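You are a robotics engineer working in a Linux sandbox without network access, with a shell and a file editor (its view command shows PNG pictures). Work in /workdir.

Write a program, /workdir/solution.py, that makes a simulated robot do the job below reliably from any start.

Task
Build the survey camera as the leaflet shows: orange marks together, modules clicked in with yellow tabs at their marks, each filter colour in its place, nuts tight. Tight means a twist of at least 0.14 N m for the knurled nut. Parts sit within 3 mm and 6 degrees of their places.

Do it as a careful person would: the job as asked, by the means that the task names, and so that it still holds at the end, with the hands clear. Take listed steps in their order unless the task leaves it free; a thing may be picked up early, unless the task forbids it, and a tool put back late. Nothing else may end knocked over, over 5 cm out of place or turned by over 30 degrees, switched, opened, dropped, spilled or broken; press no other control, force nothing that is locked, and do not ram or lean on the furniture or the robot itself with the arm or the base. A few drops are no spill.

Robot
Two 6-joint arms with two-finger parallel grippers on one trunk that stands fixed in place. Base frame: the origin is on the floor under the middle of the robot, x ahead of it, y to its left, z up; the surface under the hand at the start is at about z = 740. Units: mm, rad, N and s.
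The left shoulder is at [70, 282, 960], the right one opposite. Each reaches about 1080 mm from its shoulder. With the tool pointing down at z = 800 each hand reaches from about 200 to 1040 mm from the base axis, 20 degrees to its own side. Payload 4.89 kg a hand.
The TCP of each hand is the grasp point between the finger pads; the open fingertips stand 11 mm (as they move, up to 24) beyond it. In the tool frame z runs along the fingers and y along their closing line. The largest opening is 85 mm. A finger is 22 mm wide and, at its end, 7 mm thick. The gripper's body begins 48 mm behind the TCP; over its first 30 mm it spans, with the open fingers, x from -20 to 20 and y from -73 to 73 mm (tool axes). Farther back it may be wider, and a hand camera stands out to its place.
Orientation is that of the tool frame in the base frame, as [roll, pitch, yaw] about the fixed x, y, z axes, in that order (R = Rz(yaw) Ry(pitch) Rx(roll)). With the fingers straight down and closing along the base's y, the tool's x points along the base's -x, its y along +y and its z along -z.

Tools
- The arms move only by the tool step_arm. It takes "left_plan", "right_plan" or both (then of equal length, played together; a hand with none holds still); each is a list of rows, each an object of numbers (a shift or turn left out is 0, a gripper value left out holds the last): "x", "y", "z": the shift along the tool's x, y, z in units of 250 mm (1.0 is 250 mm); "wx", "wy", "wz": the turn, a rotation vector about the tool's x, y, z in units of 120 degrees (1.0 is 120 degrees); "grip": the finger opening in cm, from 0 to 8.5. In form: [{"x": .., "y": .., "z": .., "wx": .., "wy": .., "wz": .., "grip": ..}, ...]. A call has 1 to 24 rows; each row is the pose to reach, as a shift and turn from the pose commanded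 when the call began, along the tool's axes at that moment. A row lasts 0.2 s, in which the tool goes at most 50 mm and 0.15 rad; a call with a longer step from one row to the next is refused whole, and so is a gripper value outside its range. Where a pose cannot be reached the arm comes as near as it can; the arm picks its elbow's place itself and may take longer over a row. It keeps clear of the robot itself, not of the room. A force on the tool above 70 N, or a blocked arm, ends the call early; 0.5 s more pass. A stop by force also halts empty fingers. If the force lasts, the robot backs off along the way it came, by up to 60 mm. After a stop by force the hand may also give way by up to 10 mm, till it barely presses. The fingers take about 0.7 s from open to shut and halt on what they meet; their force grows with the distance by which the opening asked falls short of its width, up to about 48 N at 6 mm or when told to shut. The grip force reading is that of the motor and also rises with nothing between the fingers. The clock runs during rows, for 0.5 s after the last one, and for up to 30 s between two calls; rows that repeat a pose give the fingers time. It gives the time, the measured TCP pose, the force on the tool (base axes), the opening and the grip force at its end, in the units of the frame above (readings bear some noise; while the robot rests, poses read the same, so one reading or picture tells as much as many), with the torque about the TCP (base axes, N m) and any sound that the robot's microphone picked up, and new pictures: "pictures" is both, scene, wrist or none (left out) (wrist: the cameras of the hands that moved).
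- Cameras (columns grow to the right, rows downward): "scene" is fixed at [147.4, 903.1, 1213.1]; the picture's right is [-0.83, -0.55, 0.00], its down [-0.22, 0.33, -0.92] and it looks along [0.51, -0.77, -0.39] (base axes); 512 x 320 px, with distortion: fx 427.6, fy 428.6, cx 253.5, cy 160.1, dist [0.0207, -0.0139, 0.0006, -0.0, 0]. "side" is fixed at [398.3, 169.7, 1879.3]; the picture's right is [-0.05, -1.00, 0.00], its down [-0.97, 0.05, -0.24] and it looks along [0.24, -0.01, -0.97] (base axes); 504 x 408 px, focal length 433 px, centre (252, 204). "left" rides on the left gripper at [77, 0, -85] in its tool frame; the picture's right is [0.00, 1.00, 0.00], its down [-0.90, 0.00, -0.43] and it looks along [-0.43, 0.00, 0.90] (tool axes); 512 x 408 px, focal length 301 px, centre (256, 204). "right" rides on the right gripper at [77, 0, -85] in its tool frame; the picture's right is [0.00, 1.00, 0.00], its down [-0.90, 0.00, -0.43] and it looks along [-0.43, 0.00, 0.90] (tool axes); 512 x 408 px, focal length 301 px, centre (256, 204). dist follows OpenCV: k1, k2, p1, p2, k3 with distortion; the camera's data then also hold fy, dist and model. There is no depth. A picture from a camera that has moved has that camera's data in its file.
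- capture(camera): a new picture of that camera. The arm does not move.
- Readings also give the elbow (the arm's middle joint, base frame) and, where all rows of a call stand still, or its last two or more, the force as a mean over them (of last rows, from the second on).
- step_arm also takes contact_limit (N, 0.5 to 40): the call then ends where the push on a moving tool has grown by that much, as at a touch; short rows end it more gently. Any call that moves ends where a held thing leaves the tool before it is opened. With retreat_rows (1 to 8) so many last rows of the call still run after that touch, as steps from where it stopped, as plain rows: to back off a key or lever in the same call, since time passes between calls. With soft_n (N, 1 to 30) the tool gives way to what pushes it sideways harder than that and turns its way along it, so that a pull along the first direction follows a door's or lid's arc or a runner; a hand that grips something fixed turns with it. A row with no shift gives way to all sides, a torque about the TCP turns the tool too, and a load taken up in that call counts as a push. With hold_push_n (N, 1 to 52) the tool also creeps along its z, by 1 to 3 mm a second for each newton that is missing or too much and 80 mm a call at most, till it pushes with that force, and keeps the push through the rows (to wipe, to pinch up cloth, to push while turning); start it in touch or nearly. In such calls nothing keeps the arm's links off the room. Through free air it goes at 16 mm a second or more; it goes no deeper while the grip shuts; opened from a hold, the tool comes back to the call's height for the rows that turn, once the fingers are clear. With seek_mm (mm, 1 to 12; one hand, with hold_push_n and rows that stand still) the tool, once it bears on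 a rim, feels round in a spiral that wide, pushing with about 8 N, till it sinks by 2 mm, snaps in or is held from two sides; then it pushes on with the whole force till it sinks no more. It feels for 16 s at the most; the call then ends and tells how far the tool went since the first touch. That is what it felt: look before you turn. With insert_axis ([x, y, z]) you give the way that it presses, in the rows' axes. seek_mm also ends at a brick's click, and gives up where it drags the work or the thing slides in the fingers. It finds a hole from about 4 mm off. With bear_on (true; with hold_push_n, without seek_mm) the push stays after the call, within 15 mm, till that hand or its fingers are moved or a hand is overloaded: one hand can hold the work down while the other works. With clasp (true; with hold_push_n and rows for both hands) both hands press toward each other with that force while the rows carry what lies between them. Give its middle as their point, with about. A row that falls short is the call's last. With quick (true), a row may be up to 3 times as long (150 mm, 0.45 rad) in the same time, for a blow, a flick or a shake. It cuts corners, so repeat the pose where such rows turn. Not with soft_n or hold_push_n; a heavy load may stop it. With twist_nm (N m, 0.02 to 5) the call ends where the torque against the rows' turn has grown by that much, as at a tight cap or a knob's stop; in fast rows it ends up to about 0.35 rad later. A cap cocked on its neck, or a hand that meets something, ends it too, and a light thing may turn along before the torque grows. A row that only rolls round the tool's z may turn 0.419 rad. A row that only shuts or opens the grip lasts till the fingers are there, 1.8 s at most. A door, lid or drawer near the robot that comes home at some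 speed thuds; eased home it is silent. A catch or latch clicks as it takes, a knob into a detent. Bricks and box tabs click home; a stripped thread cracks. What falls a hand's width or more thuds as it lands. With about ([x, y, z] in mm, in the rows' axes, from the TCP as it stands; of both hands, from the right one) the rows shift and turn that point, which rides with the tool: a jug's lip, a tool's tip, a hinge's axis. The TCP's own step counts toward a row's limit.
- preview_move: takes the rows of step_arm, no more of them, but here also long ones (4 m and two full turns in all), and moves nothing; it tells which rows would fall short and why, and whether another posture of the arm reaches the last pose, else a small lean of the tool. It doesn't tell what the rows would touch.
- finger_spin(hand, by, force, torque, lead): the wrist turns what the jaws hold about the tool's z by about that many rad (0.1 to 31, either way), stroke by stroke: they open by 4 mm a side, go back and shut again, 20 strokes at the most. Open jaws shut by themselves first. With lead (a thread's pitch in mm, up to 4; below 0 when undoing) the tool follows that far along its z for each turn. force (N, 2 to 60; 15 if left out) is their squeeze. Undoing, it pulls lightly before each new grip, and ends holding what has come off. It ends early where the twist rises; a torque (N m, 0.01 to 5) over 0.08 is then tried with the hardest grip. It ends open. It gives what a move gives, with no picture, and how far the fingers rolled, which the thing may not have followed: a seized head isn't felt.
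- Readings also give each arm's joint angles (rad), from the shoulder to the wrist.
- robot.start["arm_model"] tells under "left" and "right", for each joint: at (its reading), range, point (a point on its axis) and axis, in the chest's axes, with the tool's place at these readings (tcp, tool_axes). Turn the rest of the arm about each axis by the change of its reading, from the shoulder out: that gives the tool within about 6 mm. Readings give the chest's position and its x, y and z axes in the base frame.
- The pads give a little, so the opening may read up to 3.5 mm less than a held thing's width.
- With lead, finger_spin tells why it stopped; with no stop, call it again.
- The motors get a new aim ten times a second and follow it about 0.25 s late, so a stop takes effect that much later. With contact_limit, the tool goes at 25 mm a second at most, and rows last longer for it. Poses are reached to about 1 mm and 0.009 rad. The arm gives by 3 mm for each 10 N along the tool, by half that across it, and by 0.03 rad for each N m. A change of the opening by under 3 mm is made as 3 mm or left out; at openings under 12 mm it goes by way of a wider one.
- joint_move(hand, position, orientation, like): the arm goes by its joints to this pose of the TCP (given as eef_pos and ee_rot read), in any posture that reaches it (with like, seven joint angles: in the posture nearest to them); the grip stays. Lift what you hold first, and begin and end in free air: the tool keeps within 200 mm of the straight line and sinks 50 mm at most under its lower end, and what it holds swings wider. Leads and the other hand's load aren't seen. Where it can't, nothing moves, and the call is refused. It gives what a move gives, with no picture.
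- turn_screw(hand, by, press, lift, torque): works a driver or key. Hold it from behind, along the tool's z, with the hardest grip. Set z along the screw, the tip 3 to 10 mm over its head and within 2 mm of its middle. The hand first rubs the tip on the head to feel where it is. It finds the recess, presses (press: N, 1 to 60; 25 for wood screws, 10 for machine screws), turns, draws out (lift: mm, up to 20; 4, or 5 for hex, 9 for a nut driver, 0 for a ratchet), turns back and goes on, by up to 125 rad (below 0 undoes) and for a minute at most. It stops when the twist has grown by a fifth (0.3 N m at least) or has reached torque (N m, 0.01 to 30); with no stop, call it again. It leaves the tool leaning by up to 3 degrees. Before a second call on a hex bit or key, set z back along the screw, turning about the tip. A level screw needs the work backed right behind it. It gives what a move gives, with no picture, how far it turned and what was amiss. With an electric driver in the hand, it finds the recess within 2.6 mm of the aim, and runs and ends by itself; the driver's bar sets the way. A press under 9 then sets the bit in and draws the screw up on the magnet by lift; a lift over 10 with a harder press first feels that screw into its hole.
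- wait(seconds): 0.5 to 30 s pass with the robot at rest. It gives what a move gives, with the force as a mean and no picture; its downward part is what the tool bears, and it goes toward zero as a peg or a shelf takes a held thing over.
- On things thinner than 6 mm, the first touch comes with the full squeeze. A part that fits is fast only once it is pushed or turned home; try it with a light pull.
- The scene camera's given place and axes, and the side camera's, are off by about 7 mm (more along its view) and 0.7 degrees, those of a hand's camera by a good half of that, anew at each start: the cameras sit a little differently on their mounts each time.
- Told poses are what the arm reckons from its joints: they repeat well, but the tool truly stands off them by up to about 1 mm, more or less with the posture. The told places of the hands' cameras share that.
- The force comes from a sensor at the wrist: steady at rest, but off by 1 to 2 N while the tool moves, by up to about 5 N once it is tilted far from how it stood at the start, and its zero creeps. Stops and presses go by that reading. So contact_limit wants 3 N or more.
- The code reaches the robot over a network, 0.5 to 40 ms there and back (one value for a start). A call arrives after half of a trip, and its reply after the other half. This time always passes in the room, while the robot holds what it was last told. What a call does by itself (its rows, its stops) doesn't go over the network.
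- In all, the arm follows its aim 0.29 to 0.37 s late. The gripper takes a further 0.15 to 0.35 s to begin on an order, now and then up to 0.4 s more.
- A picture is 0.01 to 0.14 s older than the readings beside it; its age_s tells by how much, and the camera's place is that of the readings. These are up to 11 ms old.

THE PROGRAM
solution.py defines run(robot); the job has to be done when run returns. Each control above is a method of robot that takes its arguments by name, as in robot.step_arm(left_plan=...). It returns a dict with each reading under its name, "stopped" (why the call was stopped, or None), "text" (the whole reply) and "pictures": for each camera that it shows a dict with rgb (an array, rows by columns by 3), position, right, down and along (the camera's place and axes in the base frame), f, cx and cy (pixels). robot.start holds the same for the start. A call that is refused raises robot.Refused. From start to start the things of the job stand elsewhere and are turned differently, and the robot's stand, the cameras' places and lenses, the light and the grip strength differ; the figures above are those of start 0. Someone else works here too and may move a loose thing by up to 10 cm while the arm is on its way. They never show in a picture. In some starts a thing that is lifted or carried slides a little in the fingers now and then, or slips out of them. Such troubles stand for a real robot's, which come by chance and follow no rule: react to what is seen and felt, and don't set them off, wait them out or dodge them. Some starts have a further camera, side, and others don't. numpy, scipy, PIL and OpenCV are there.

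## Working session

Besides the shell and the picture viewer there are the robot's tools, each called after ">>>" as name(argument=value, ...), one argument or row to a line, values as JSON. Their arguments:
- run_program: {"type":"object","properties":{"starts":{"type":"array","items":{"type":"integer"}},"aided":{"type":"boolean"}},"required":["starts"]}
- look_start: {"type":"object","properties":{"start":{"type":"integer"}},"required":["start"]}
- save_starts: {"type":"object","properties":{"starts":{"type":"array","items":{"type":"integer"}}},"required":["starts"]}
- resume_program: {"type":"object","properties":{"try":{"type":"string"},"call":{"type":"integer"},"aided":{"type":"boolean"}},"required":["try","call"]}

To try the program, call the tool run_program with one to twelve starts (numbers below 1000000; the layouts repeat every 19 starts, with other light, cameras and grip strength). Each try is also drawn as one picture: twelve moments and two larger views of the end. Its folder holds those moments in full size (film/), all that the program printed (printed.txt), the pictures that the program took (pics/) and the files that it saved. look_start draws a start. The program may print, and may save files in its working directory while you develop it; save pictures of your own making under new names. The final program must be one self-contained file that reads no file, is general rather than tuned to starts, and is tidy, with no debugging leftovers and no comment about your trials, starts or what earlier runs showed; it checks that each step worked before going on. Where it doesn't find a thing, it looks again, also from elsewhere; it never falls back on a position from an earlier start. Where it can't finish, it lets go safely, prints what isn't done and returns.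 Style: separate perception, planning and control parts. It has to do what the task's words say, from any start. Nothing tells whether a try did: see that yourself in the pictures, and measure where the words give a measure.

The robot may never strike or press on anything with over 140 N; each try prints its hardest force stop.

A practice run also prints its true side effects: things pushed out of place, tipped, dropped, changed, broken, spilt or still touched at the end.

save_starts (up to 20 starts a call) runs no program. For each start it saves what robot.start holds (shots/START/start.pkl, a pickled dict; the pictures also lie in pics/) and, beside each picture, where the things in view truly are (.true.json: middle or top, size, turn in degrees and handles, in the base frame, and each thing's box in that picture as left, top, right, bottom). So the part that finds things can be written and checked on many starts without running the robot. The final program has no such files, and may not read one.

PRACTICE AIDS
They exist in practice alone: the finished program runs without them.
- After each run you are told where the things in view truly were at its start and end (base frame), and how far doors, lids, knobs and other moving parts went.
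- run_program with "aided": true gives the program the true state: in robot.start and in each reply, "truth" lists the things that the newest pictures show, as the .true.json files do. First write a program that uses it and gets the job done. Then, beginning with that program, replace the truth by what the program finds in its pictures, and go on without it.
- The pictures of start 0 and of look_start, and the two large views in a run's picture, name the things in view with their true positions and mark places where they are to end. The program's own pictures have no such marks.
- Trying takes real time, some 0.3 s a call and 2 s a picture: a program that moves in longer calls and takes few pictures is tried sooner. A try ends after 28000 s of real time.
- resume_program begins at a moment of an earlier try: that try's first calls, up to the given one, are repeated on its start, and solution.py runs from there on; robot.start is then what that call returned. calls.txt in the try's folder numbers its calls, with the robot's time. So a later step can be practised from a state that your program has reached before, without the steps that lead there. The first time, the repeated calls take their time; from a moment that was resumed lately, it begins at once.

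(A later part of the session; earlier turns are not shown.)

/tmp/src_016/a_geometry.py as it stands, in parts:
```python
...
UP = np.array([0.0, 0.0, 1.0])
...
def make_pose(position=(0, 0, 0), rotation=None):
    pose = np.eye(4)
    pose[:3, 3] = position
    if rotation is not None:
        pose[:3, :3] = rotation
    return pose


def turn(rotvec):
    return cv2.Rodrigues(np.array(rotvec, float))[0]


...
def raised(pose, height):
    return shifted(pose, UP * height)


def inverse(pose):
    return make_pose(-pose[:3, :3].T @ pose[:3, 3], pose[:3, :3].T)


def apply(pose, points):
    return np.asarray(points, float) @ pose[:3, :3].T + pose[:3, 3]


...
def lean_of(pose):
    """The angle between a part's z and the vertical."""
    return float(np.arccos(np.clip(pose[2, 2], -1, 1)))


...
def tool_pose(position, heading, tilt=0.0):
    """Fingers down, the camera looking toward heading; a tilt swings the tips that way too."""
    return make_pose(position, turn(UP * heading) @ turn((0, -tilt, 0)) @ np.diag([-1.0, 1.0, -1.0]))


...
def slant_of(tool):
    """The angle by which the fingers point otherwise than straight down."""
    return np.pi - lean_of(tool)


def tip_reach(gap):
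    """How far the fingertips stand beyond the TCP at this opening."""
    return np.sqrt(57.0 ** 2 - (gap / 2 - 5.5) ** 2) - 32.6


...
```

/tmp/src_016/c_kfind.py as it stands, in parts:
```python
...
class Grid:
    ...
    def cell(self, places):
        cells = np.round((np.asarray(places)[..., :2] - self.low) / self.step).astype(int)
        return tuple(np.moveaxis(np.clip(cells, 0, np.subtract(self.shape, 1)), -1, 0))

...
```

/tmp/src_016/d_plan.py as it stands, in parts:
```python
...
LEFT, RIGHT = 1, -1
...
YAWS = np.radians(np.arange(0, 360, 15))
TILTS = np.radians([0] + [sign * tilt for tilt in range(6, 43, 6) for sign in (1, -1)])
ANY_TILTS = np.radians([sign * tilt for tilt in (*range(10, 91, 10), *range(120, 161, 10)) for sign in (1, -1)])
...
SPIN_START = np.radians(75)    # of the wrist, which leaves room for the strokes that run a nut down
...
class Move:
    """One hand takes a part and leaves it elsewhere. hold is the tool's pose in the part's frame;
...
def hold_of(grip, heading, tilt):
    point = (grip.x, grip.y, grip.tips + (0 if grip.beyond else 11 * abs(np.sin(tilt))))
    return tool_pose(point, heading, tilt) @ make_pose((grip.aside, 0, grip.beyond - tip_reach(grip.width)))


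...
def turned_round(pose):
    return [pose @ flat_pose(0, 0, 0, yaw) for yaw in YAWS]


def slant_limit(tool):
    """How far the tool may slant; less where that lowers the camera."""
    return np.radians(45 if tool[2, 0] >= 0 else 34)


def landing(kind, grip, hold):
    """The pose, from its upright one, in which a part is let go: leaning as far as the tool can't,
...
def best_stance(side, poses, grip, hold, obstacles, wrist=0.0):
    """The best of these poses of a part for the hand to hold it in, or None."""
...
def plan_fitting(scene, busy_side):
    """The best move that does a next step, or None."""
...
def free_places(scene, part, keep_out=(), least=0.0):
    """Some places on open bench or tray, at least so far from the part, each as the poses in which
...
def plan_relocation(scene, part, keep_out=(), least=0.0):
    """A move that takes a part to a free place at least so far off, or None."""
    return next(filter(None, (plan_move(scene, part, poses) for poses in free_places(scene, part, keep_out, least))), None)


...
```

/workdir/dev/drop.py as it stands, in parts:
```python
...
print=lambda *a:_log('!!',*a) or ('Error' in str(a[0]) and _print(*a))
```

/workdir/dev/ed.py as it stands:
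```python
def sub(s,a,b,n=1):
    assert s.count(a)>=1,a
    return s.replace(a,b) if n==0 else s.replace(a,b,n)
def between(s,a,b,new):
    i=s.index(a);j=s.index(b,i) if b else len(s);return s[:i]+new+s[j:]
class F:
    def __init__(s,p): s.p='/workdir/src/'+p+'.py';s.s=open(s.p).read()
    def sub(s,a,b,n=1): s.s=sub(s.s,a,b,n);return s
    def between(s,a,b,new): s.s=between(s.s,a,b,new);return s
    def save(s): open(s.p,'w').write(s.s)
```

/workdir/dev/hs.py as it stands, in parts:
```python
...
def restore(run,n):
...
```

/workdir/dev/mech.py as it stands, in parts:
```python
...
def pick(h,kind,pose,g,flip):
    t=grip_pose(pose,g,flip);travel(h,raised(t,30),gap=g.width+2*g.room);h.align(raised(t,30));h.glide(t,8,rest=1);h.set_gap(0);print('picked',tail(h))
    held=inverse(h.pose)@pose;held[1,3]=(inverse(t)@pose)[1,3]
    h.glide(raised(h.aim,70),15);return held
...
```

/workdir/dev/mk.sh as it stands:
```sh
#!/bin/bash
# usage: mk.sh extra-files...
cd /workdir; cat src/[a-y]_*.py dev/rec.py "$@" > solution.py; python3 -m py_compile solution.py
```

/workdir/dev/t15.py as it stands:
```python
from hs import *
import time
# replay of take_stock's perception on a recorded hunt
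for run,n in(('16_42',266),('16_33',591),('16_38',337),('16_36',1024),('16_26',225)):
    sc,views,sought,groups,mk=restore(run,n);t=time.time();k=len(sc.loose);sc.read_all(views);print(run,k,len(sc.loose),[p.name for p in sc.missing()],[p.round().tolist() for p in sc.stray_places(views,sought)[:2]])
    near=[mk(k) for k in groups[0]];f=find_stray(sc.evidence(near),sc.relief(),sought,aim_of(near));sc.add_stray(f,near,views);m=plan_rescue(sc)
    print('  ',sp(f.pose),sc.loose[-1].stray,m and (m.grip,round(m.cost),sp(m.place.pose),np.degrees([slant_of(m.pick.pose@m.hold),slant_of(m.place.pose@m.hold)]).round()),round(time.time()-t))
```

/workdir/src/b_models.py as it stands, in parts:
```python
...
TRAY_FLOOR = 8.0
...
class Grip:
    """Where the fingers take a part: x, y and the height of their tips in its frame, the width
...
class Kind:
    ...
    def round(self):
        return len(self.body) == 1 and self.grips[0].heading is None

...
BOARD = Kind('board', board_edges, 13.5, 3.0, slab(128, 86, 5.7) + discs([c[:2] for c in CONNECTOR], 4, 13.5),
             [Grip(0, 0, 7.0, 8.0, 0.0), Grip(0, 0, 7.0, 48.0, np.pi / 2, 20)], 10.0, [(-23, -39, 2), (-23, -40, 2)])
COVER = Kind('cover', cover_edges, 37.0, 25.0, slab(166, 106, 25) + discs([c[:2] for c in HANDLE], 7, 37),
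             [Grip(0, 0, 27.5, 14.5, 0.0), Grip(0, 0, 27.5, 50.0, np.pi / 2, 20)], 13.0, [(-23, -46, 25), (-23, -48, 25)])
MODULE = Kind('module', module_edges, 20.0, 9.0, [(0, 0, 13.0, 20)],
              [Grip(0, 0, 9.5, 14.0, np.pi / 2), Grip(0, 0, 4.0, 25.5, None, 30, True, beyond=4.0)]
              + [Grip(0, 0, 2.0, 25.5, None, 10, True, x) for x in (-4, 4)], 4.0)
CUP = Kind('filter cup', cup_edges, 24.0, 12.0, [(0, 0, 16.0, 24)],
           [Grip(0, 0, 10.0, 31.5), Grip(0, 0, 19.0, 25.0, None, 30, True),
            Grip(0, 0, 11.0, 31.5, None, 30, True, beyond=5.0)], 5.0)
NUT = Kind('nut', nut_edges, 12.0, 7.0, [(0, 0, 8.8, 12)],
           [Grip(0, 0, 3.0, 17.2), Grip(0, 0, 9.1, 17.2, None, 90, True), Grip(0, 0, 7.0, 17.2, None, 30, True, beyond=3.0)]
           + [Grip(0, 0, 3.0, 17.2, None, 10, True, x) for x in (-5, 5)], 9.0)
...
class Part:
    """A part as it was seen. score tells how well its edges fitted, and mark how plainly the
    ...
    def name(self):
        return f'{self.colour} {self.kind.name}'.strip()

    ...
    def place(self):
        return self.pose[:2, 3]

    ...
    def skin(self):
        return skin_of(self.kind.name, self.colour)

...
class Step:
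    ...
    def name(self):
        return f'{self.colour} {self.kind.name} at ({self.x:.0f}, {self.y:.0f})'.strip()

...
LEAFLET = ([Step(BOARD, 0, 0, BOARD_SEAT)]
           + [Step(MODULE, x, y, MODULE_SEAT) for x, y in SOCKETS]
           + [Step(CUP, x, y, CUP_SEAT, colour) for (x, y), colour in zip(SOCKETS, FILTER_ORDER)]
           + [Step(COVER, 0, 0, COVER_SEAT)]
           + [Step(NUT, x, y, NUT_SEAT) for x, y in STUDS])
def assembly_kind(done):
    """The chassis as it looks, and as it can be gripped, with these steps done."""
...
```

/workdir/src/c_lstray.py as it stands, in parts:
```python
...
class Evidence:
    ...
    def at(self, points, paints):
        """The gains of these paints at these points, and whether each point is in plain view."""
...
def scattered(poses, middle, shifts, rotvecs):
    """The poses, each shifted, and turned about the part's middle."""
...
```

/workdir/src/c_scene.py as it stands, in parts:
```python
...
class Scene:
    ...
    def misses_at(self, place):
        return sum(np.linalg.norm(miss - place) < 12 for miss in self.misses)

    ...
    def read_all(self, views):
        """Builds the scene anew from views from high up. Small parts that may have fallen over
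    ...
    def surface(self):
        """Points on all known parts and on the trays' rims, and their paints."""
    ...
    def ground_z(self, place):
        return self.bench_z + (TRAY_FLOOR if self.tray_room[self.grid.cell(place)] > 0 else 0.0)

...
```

```bash
cd /workdir/dev; grep -n "def tool_pose" -A12 ../src/a_geometry.py; grep -n "def tip_reach" -A6 ../src/a_geometry.py; python3 - <<'E'
from ed import F
f=F('d_plan')
f.sub('''def holds_for(part, step):
    """The ways to hold a part, as (grip, hold), with the least that each can cost, in that order."""
    holds = []
''','''def pinches(part):
    """Ways to pinch a small fallen part from above, however it lies, as (grip, hold)."""
    points, middle = apply(part.pose, part.skin.points[:800]), apply(part.pose, UP * part.kind.height / 2)
    for heading, tilt, aside, depth in itertools.product(YAWS, (0, -0.3, 0.3), (0, -6, 6), (4, 0, -3)):
        tips = tool_pose(middle, heading, tilt) @ make_pose((aside, 0, depth))
        x, y, z = apply(inverse(tips), points).T
        across = y[(np.abs(x) < 11) & (z < 0)]
        grip = Grip(0, 0, 0, round(np.ptp(across)), None, 120 + 4 * abs(aside) - 10 * depth, True, beyond=1.0)
        yield grip, inverse(part.pose) @ tips @ make_pose((0, across.min() + grip.width / 2, -tip_reach(grip.width)))


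def holds_for(part, step):
    """The ways to hold a part, as (grip, hold), with the least that each can cost, in that order."""
    holds = [(grip.drawback, grip, hold) for grip, hold in pinches(part)] if part.stray and not part.kind.mark else []
''')
f.sub('''    pose = make_pose(rotation=turn(-hold[:3, 1] * np.sign(hold[2, 0]) * max(slant_of(hold) - slant_limit(hold), 0)))
''','''    axis = np.cross(UP, hold[:3, 2])
    pose = make_pose(rotation=turn(axis / (np.linalg.norm(axis) + 1e-9) * max(slant_of(hold) - slant_limit(hold), 0)))
''')
f.sub("    sources = turned_round(part.pose) if part.kind.round else [part.pose]\n","    sources = turned_round(part.pose) if part.kind.round else [part.pose]\n")
f.sub("pick = best_stance(side, sources, grip, hold,","pick = best_stance(side, sources if grip.tips else [part.pose], grip, hold,")
f.save()
E
python3 t15.py; cat > t16.py <<'E'
from hs import *
import time
# rescue plans for parts resting at random on a recorded scene
R=np.random.default_rng(int(sys.argv[1]));out=[]
for run,n in(('16_42',266),('16_38',337),('16_26',225),('16_40',671)):
    sc,views,sought,groups,mk=restore(run,n);base=list(sc.loose)
    for trial in range(8):
        kind=(MODULE,CUP,NUT,MODULE)[trial%4];nd={MODULE:R.integers(1,7),CUP:R.integers(7,13),NUT:R.integers(14,18)}[kind];sc.done=LEAFLET[:nd];sc.assembly=Part(assembly_kind(sc.done),sc.assembly.pose)
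        sc.loose=[p for p in base if p.kind not in(BOARD,) and (kind is MODULE or p.kind is not MODULE) and not(kind is NUT and p.kind in(CUP,COVER))]
        pts=sc.surface()[0];H=sc.bench_z+TRAY_FLOOR*(sc.tray_room>3);np.maximum.at(H,sc.grid.cell(pts),pts[:,2])
        p=Part(kind,np.eye(4),0.,0.,'red'*(kind is CUP),True)
        xy=apply(sc.assembly.pose,(R.uniform(-100,100),R.uniform(-70,70),0))[:2] if trial<6 else sc.rims[R.integers(len(sc.rims)),:2]+R.normal(0,12,2)
        def rest(pose):
            q=apply(pose,p.skin.points[:900]);return raised(pose,np.max(H[sc.grid.cell(q)]-q[:,2]))
        pose=rest(make_pose((*xy,750),Rotation.random(random_state=R.integers(1e6)).as_matrix()));mid=UP*kind.height*.45
        for k in range(500):
            c=rest(scattered(pose,mid,R.normal(0,.7,(1,3)),R.normal(0,.08,(1,3)))[0])
            if apply(c,mid)[2]<apply(pose,mid)[2]-.02: pose=c
        p.pose=pose;sc.loose.append(p);t=time.time();m=plan_relocation(sc,p,least=30)
        print(run,kind.name[:6],nd,apply(pose,mid).round(),round(np.degrees(lean_of(pose))),m and (('pinch' if not m.grip.tips else 'waist' if m.grip.beyond else 'plain'),m.grip.width,round(m.cost),'land',round(np.degrees(lean_of(m.place.pose))),np.degrees([slant_of(m.pick.pose@m.hold),slant_of(m.place.pose@m.hold)]).round()),f'{time.time()-t:.0f}s',flush=True)
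E
OMP_NUM_THREADS=1 timeout 500 python3 t16.py 1
```

```text
89:def tool_pose(position, heading, tilt=0.0):
90-    """Fingers down, the camera looking toward heading; a tilt swings the tips that way too."""
91-    return make_pose(position, turn(UP * heading) @ turn((0, -tilt, 0)) @ np.diag([-1.0, 1.0, -1.0]))
92-
93-
94-def heading_of(tool):
95-    return float(np.arctan2(-tool[0, 1], tool[1, 1]))
96-
97-
98-def slant_of(tool):
99-    """The angle by which the fingers point otherwise than straight down."""
100-    return np.pi - lean_of(tool)
101-
103:def tip_reach(gap):
104-    """How far the fingertips stand beyond the TCP at this opening."""
105-    return np.sqrt(57.0 ** 2 - (gap / 2 - 5.5) ** 2) - 32.6
106-
107-
108-def finger_sections(gap):
109-    """A finger from its tip to the gripper's body: half width, inner and outer y, and z."""
16_42 16 16 ['module'] [[714.0, -4.0, 754.0], [700.0, 64.0, 747.0]]
   [712.65  -0.19 764.02  48.61  76.28] True (Grip(x=0, y=0, tips=4.0, width=25.5, heading=None, drawback=30, makeshift=True, aside=0.0, beyond=4.0), 248, array([714.  , 164.  , 746.8 ,  32.57,  26.  ]), array([17., 34.])) 32
16_33 15 14 ['yellow filter cup', 'module', 'module'] [[826.0, 210.0, 760.0], [796.0, 122.0, 767.0]]
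   [826.82 211.04 747.71  -0.97   2.02] False None 17
16_38 14 13 ['yellow filter cup', 'module'] [[704.0, 64.0, 754.0], [1136.0, 218.0, 754.0]]
   [713.48  66.4  765.99 -69.88  97.53] True (Grip(x=0, y=0, tips=4.0, width=25.5, heading=None, drawback=30, makeshift=True, aside=0.0, beyond=4.0), 305, array([616.  ,  80.  , 748.25,  32.62,  35.  ]), array([19., 45.])) 31
16_36 14 13 ['red filter cup', 'module'] [[832.0, -22.0, 753.0], [572.0, 44.0, 746.0]]
   [824.46 -23.04 753.64  -8.55  17.5 ] True (Grip(x=0, y=0, tips=2.0, width=25.5, heading=None, drawback=10, makeshift=True, aside=-4, beyond=0.0), 69, array([784.  ,  94.  , 747.97, -15.  ,   0.  ]), array([ 4., 18.])) 20
16_26 16 15 ['blue filter cup', 'module'] [[858.0, 0.0, 761.0], [582.0, -204.0, 761.0]]
   [863.88  14.41 761.78 -44.95 114.41] True (Grip(x=0, y=0, tips=0, width=26, heading=None, drawback=120, makeshift=True, aside=0.0, beyond=1.0), 463, array([770.  ,  94.  , 751.1 ,  75.91,  52.66]), array([17., 45.])) 23
16_42 module 3 [667.  28. 752.] 111 ('pinch', 30, 403, 'land', 54, array([17., 45.])) 7s
16_42 filter 12 [817. -72. 757.] 90 ('waist', 31.5, 233, 'land', 15, array([30., 45.])) 12s
16_42 nut 17 [790. -61. 783.] 0 ('plain', 17.2, 24, 'land', 0, array([0., 0.])) 0s
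16_42 module 3 [800. -49. 763.] 171 ('waist', 25.5, 503, 'land', 95, array([31., 45.])) 15s
16_42 module 2 [800. -49. 762.] 120 ('waist', 25.5, 324, 'land', 45, array([33., 45.])) 18s
16_42 filter 8 [854.  40. 757.] 88 ('waist', 31.5, 270, 'land', 25, array([21., 45.])) 4s
16_42 nut 16 [754. -95. 750.] 89 None 57s
16_42 module 5 [690. 346. 752.] 180 None 9s
16_38 module 5 [749. 148. 753.] 101 ('waist', 25.5, 355, 'land', 45, array([19., 45.])) 10s
16_38 filter 10 [852.  38. 757.] 90 ('pinch', 26, 335, 'land', 56, array([ 0., 34.])) 9s
16_38 nut 16 [749. 116. 784.] 180 ('pinch', 18, 666, 'land', 118, array([17., 45.])) 16s
16_38 module 4 [834. 118. 750.] 1 ('plain', 14.0, 25, 'land', 0, array([1., 0.])) 0s
16_38 module 3 [691. 117. 761.] 25 ('pinch', 25, 141, 'land', 0, array([ 0., 25.])) 9s
16_38 filter 11 [720.  76. 775.] 65 ('plain', 25.0, 207, 'land', 0, array([23., 42.])) 6s
16_38 nut 17 [ 892. -294.  762.] 0 ('plain', 17.2, 19, 'land', 0, array([0., 0.])) 0s
16_38 module 6 [609. 214. 766.] 0 ('plain', 14.0, 3, 'land', 0, array([0., 0.])) 0s
16_26 module 3 [752.  -3. 763.] 137 ('waist', 25.5, 441, 'land', 75, array([17., 45.])) 15s
16_26 filter 12 [717.   1. 763.] 53 ('waist', 31.5, 241, 'land', 15, array([ 7., 45.])) 4s
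16_26 nut 17 [849. -28. 785.] 179 ('pinch', 18, 666, 'land', 134, array([ 0., 45.])) 11s
16_26 module 4 [791.  23. 762.] 122 ('waist', 25.5, 416, 'land', 75, array([10., 45.])) 10s
16_26 module 1 [718.  69. 752.] 110 ('pinch', 28, 400, 'land', 65, array([ 0., 45.])) 9s
16_26 filter 8 [768. -15. 771.] 148 ('pinch', 36, 579, 'land', 114, array([ 0., 34.])) 8s
16_26 nut 15 [724. 164. 754.] 0 ('plain', 17.2, 45, 'land', 0, array([0., 0.])) 1s
16_26 module 6 [811. 413. 752.] 180 ('waist', 25.5, 545, 'land', 106, array([40., 34.])) 2s
16_40 module 5 [ 820. -111.  758.] 142 ('pinch', 26, 590, 'land', 80, array([17., 45.])) 3s
16_40 filter 7 [804. -22. 773.] 112 ('waist', 31.5, 346, 'land', 45, array([22., 45.])) 10s
16_40 nut 14 [ 773. -136.  746.] 0 None 126s
16_40 module 1 [860. -68. 762.] 124 ('waist', 25.5, 419, 'land', 86, array([ 6., 34.])) 8s
16_40 module 4 [760.  49. 752.] 111 ('pinch', 30, 440, 'land', 54, array([17., 45.])) 4s
16_40 filter 11 [894.   1. 757.] 91 ('pinch', 35, 417, 'land', 66, array([17., 34.])) 2s
16_40 nut 17 [ 670. -235.  746.] 0 ('plain', 17.2, 29, 'land', 0, array([0., 0.])) 0s
16_40 module 2 [1015.  325.  752.] 119 ('pinch', 27, 503, 'land', 88, array([17., 34.])) 0s
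```

```bash
cd /workdir/dev; sed -n 108,114p ../src/a_geometry.py; python3 - <<'E'
from ed import F
f=F('d_plan')
f.between("def holds_for(","def turned_round",'''def holds_for(part, step):
    """The ways to hold a part, as (grip, hold)."""
    holds = list(pinches(part)) if part.stray and not part.kind.mark else []
    for grip in part.kind.grips:
        if (step and grip.makeshift) or (grip.beyond and not part.stray):
            continue
        tilts = ANY_TILTS if grip.beyond else TILTS if part.stray else TILTS[:{NUT: 1, MODULE: 5}.get(step and step.kind, 9)]
        headings = [0.0] if part.kind.round else YAWS if grip.heading is None else grip.heading + np.array([0, np.pi])
        holds += [(grip, hold_of(grip, heading, tilt)) for tilt in tilts for heading in headings]
    return holds


''')
f.between("def plan_move(","def amended",'''def picks_for(scene, part, step, wrist):
    """The ways to take a part, as (the least that the move can cost, side, grip, hold, stance), in that order."""
    floor = [(*part.place, 150, scene.ground_z(part.place))] if part.stray else np.empty((0, 4))
    obstacles, picks = np.vstack([scene.obstacles(without=[part]), floor]), []
    for (grip, hold), side in itertools.product(holds_for(part, step), (LEFT, RIGHT)):
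        sources = turned_round(part.pose) if part.kind.round and grip.tips else [part.pose]
        pick = best_stance(side, sources, grip, hold, obstacles, wrist)
        if pick:
            lean = max(slant_of(hold) - slant_limit(hold), 0)
            picks.append((grip.drawback + pick.cost + 100 * slant_of(hold) + 150 * lean, side, grip, hold, pick))
    return sorted(picks, key=lambda item: item[0])


def plan_move(scene, part, places, step=None):
    """The best way to take a part to one of the places, each a list of poses; the first ones are
    preferred. Where taking it has failed before, chance has a say, so that the next try differs."""
    obstacles = scene.obstacles(without=[part])
    chance, doubt = np.random.default_rng(len(scene.misses)), min(scene.misses_at(part.place), 3)
    wrist = SPIN_START if step and step.kind is NUT else 0.0
    best = None
    for least, side, grip, hold, pick in picks_for(scene, part, step, doubt * chance.uniform(-0.7, 0.7)):
        let_go = landing(part.kind, grip, hold)
        least += 20 * doubt * chance.random()
        for rank, poses in enumerate(places):
            if best and best.cost <= least + 8 * rank:
                break
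            place = best_stance(side, [pose @ let_go for pose in poses], grip, hold, obstacles, wrist)
            cost = place and least + 8 * rank + place.cost - 100 * slant_of(let_go @ hold)
            if place and (best is None or cost < best.cost):
                best = Move(side, part, grip, hold, pick, place, cost, step)
    return best


''')
f.sub("plan_move(scene, part, turned_round(seat) if step.kind.round else [seat], step=step)","plan_move(scene, part, [turned_round(seat) if step.kind.round else [seat]], step)")
f.sub("    return next(filter(None, (plan_move(scene, part, poses) for poses in free_places(scene, part, keep_out, least))), None)","    return plan_move(scene, part, free_places(scene, part, keep_out, least))")
f.sub("plan_move(scene, scene.assembly, [targets[index]])","plan_move(scene, scene.assembly, [[targets[index]]])")
f.save()
E
sed -i 's/^        print(run,kind/        if m is None: pickle.dump((pose,nd,kind.name),open(f"\/tmp\/none{run}_{trial}.pkl","wb"));print(len(picks_for(sc,p,None,0)),len(free_places(sc,p,least=30)),apply(inverse(sc.assembly.pose),apply(pose,mid)).round(),clearance(apply(pose,mid[None]),sc.fixtures))\n&/' t16.py; OMP_NUM_THREADS=1 timeout 550 python3 t16.py 1 | cut -c1-110
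```

```text
def finger_sections(gap):
    """A finger from its tip to the gripper's body: half width, inner and outer y, and z."""
    inner, tip = gap / 2, tip_reach(gap)
    return [(11, inner, inner + 7.5, tip), (11, inner, inner + 7.5, tip - 18), (11.5, inner, inner + 15, tip - 19),
            (13.5, inner, inner + 18, tip - 37), (19.5, inner, inner + 34, tip - 43), (19.5, 0, 73, -63)]
16_42 module 3 [667.  28. 752.] 111 ('pinch', 30, 450, 'land', 54, array([17., 45.])) 2s
16_42 filter 12 [817. -72. 757.] 90 ('waist', 31.5, 246, 'land', 15, array([30., 45.])) 3s
16_42 nut 17 [790. -61. 783.] 0 ('plain', 17.2, 24, 'land', 0, array([0., 0.])) 4s
16_42 module 3 [800. -49. 763.] 171 ('waist', 25.5, 586, 'land', 95, array([31., 45.])) 3s
16_42 module 2 [800. -49. 762.] 120 ('waist', 25.5, 363, 'land', 45, array([33., 45.])) 2s
16_42 filter 8 [854.  40. 757.] 88 ('waist', 31.5, 292, 'land', 25, array([21., 45.])) 2s
0 12 [-32. -74.   9.] 8.556606860051442
16_42 nut 16 [754. -95. 750.] 89 None 10s
0 12 [ 33. 367.  11.] 18.05008060453519
16_42 module 5 [690. 346. 752.] 180 None 2s
16_38 module 5 [749. 148. 753.] 101 ('waist', 25.5, 395, 'land', 45, array([19., 45.])) 3s
16_38 filter 10 [852.  38. 757.] 90 ('pinch', 26, 384, 'land', 56, array([ 0., 34.])) 2s
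16_38 nut 16 [749. 116. 784.] 180 ('pinch', 18, 769, 'land', 118, array([17., 45.])) 3s
16_38 module 4 [834. 118. 750.] 1 ('plain', 14.0, 25, 'land', 0, array([1., 0.])) 4s
16_38 module 3 [691. 117. 761.] 25 ('pinch', 25, 141, 'land', 0, array([ 0., 25.])) 6s
16_38 filter 11 [720.  76. 775.] 65 ('plain', 25.0, 196, 'land', 0, array([23., 42.])) 3s
16_38 nut 17 [ 892. -294.  762.] 0 ('plain', 17.2, 19, 'land', 0, array([0., 0.])) 1s
16_38 module 6 [609. 214. 766.] 0 ('plain', 14.0, 3, 'land', 0, array([0., 0.])) 2s
16_26 module 3 [752.  -3. 763.] 137 ('waist', 25.5, 507, 'land', 75, array([17., 45.])) 3s
16_26 filter 12 [717.   1. 763.] 53 ('waist', 31.5, 254, 'land', 15, array([ 7., 45.])) 4s
16_26 nut 17 [849. -28. 785.] 179 ('pinch', 18, 770, 'land', 117, array([17., 45.])) 2s
16_26 module 4 [791.  23. 762.] 122 ('waist', 25.5, 482, 'land', 75, array([10., 45.])) 3s
16_26 module 1 [718.  69. 752.] 110 ('pinch', 28, 457, 'land', 65, array([ 0., 45.])) 3s
16_26 filter 8 [768. -15. 771.] 148 ('pinch', 32, 665, 'land', 86, array([17., 45.])) 4s
16_26 nut 15 [724. 164. 754.] 0 ('plain', 17.2, 45, 'land', 0, array([0., 0.])) 5s
16_26 module 6 [811. 413. 752.] 180 ('waist', 25.5, 637, 'land', 106, array([40., 34.])) 1s
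16_40 module 5 [ 820. -111.  758.] 142 ('pinch', 26, 660, 'land', 80, array([17., 45.])) 3s
16_40 filter 7 [804. -22. 773.] 112 ('waist', 31.5, 385, 'land', 45, array([22., 45.])) 3s
0 12 [-95.  43.   5.] 12.954719215155066
16_40 nut 14 [ 773. -136.  746.] 0 None 23s
16_40 module 1 [860. -68. 762.] 124 ('waist', 25.5, 494, 'land', 86, array([ 6., 34.])) 2s
16_40 module 4 [760.  49. 752.] 111 ('pinch', 30, 487, 'land', 54, array([17., 45.])) 3s
16_40 filter 11 [894.   1. 757.] 91 ('pinch', 37, 451, 'land', 34, array([17., 45.])) 1s
16_40 nut 17 [ 670. -235.  746.] 0 ('plain', 17.2, 29, 'land', 0, array([0., 0.])) 3s
16_40 module 2 [1015.  325.  752.] 119 ('pinch', 27, 579, 'land', 88, array([17., 34.])) 0s
```

```bash
cd /workdir; dev/mk.sh dev/dbg.py dev/drop.py; cd dev; OMP_NUM_THREADS=1 python3 - <<'E'
from hs import *
import time
for run,n in(('16_42',180),('16_36',39),('16_26',39),('16_42',266)):
    sc,views,sought,groups,mk=restore(run,n);sc.read_all(views)
    for f in (plan_rescue,plan_drag,lambda s:plan_fitting(s,1),plan_easing):
        t=time.time();m=f(sc);print(run,m and (m.part.name,m.step and m.step.name,round(m.cost)),round(time.time()-t,1))
E
```

```text
16_42 None 0.0
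16_42 None 0.0
16_42 ('board', 'board at (0, 0)', 35) 0.0
16_42 ('board', None, 34) 0.3
16_36 None 0.0
16_36 ('chassis', None, 3) 1.5
16_36 ('board', 'board at (0, 0)', 32) 0.0
16_36 ('board', None, 16) 0.3
16_26 None 0.0
16_26 ('purple filter cup', None, 1) 2.2
16_26 ('board', 'board at (0, 0)', 74) 0.0
16_26 ('board', None, 9) 0.3
16_42 None 0.0
16_42 None 0.0
16_42 ('module', 'module at (-46, 25)', 47) 0.1
16_42 ('module', None, 6) 0.3
```

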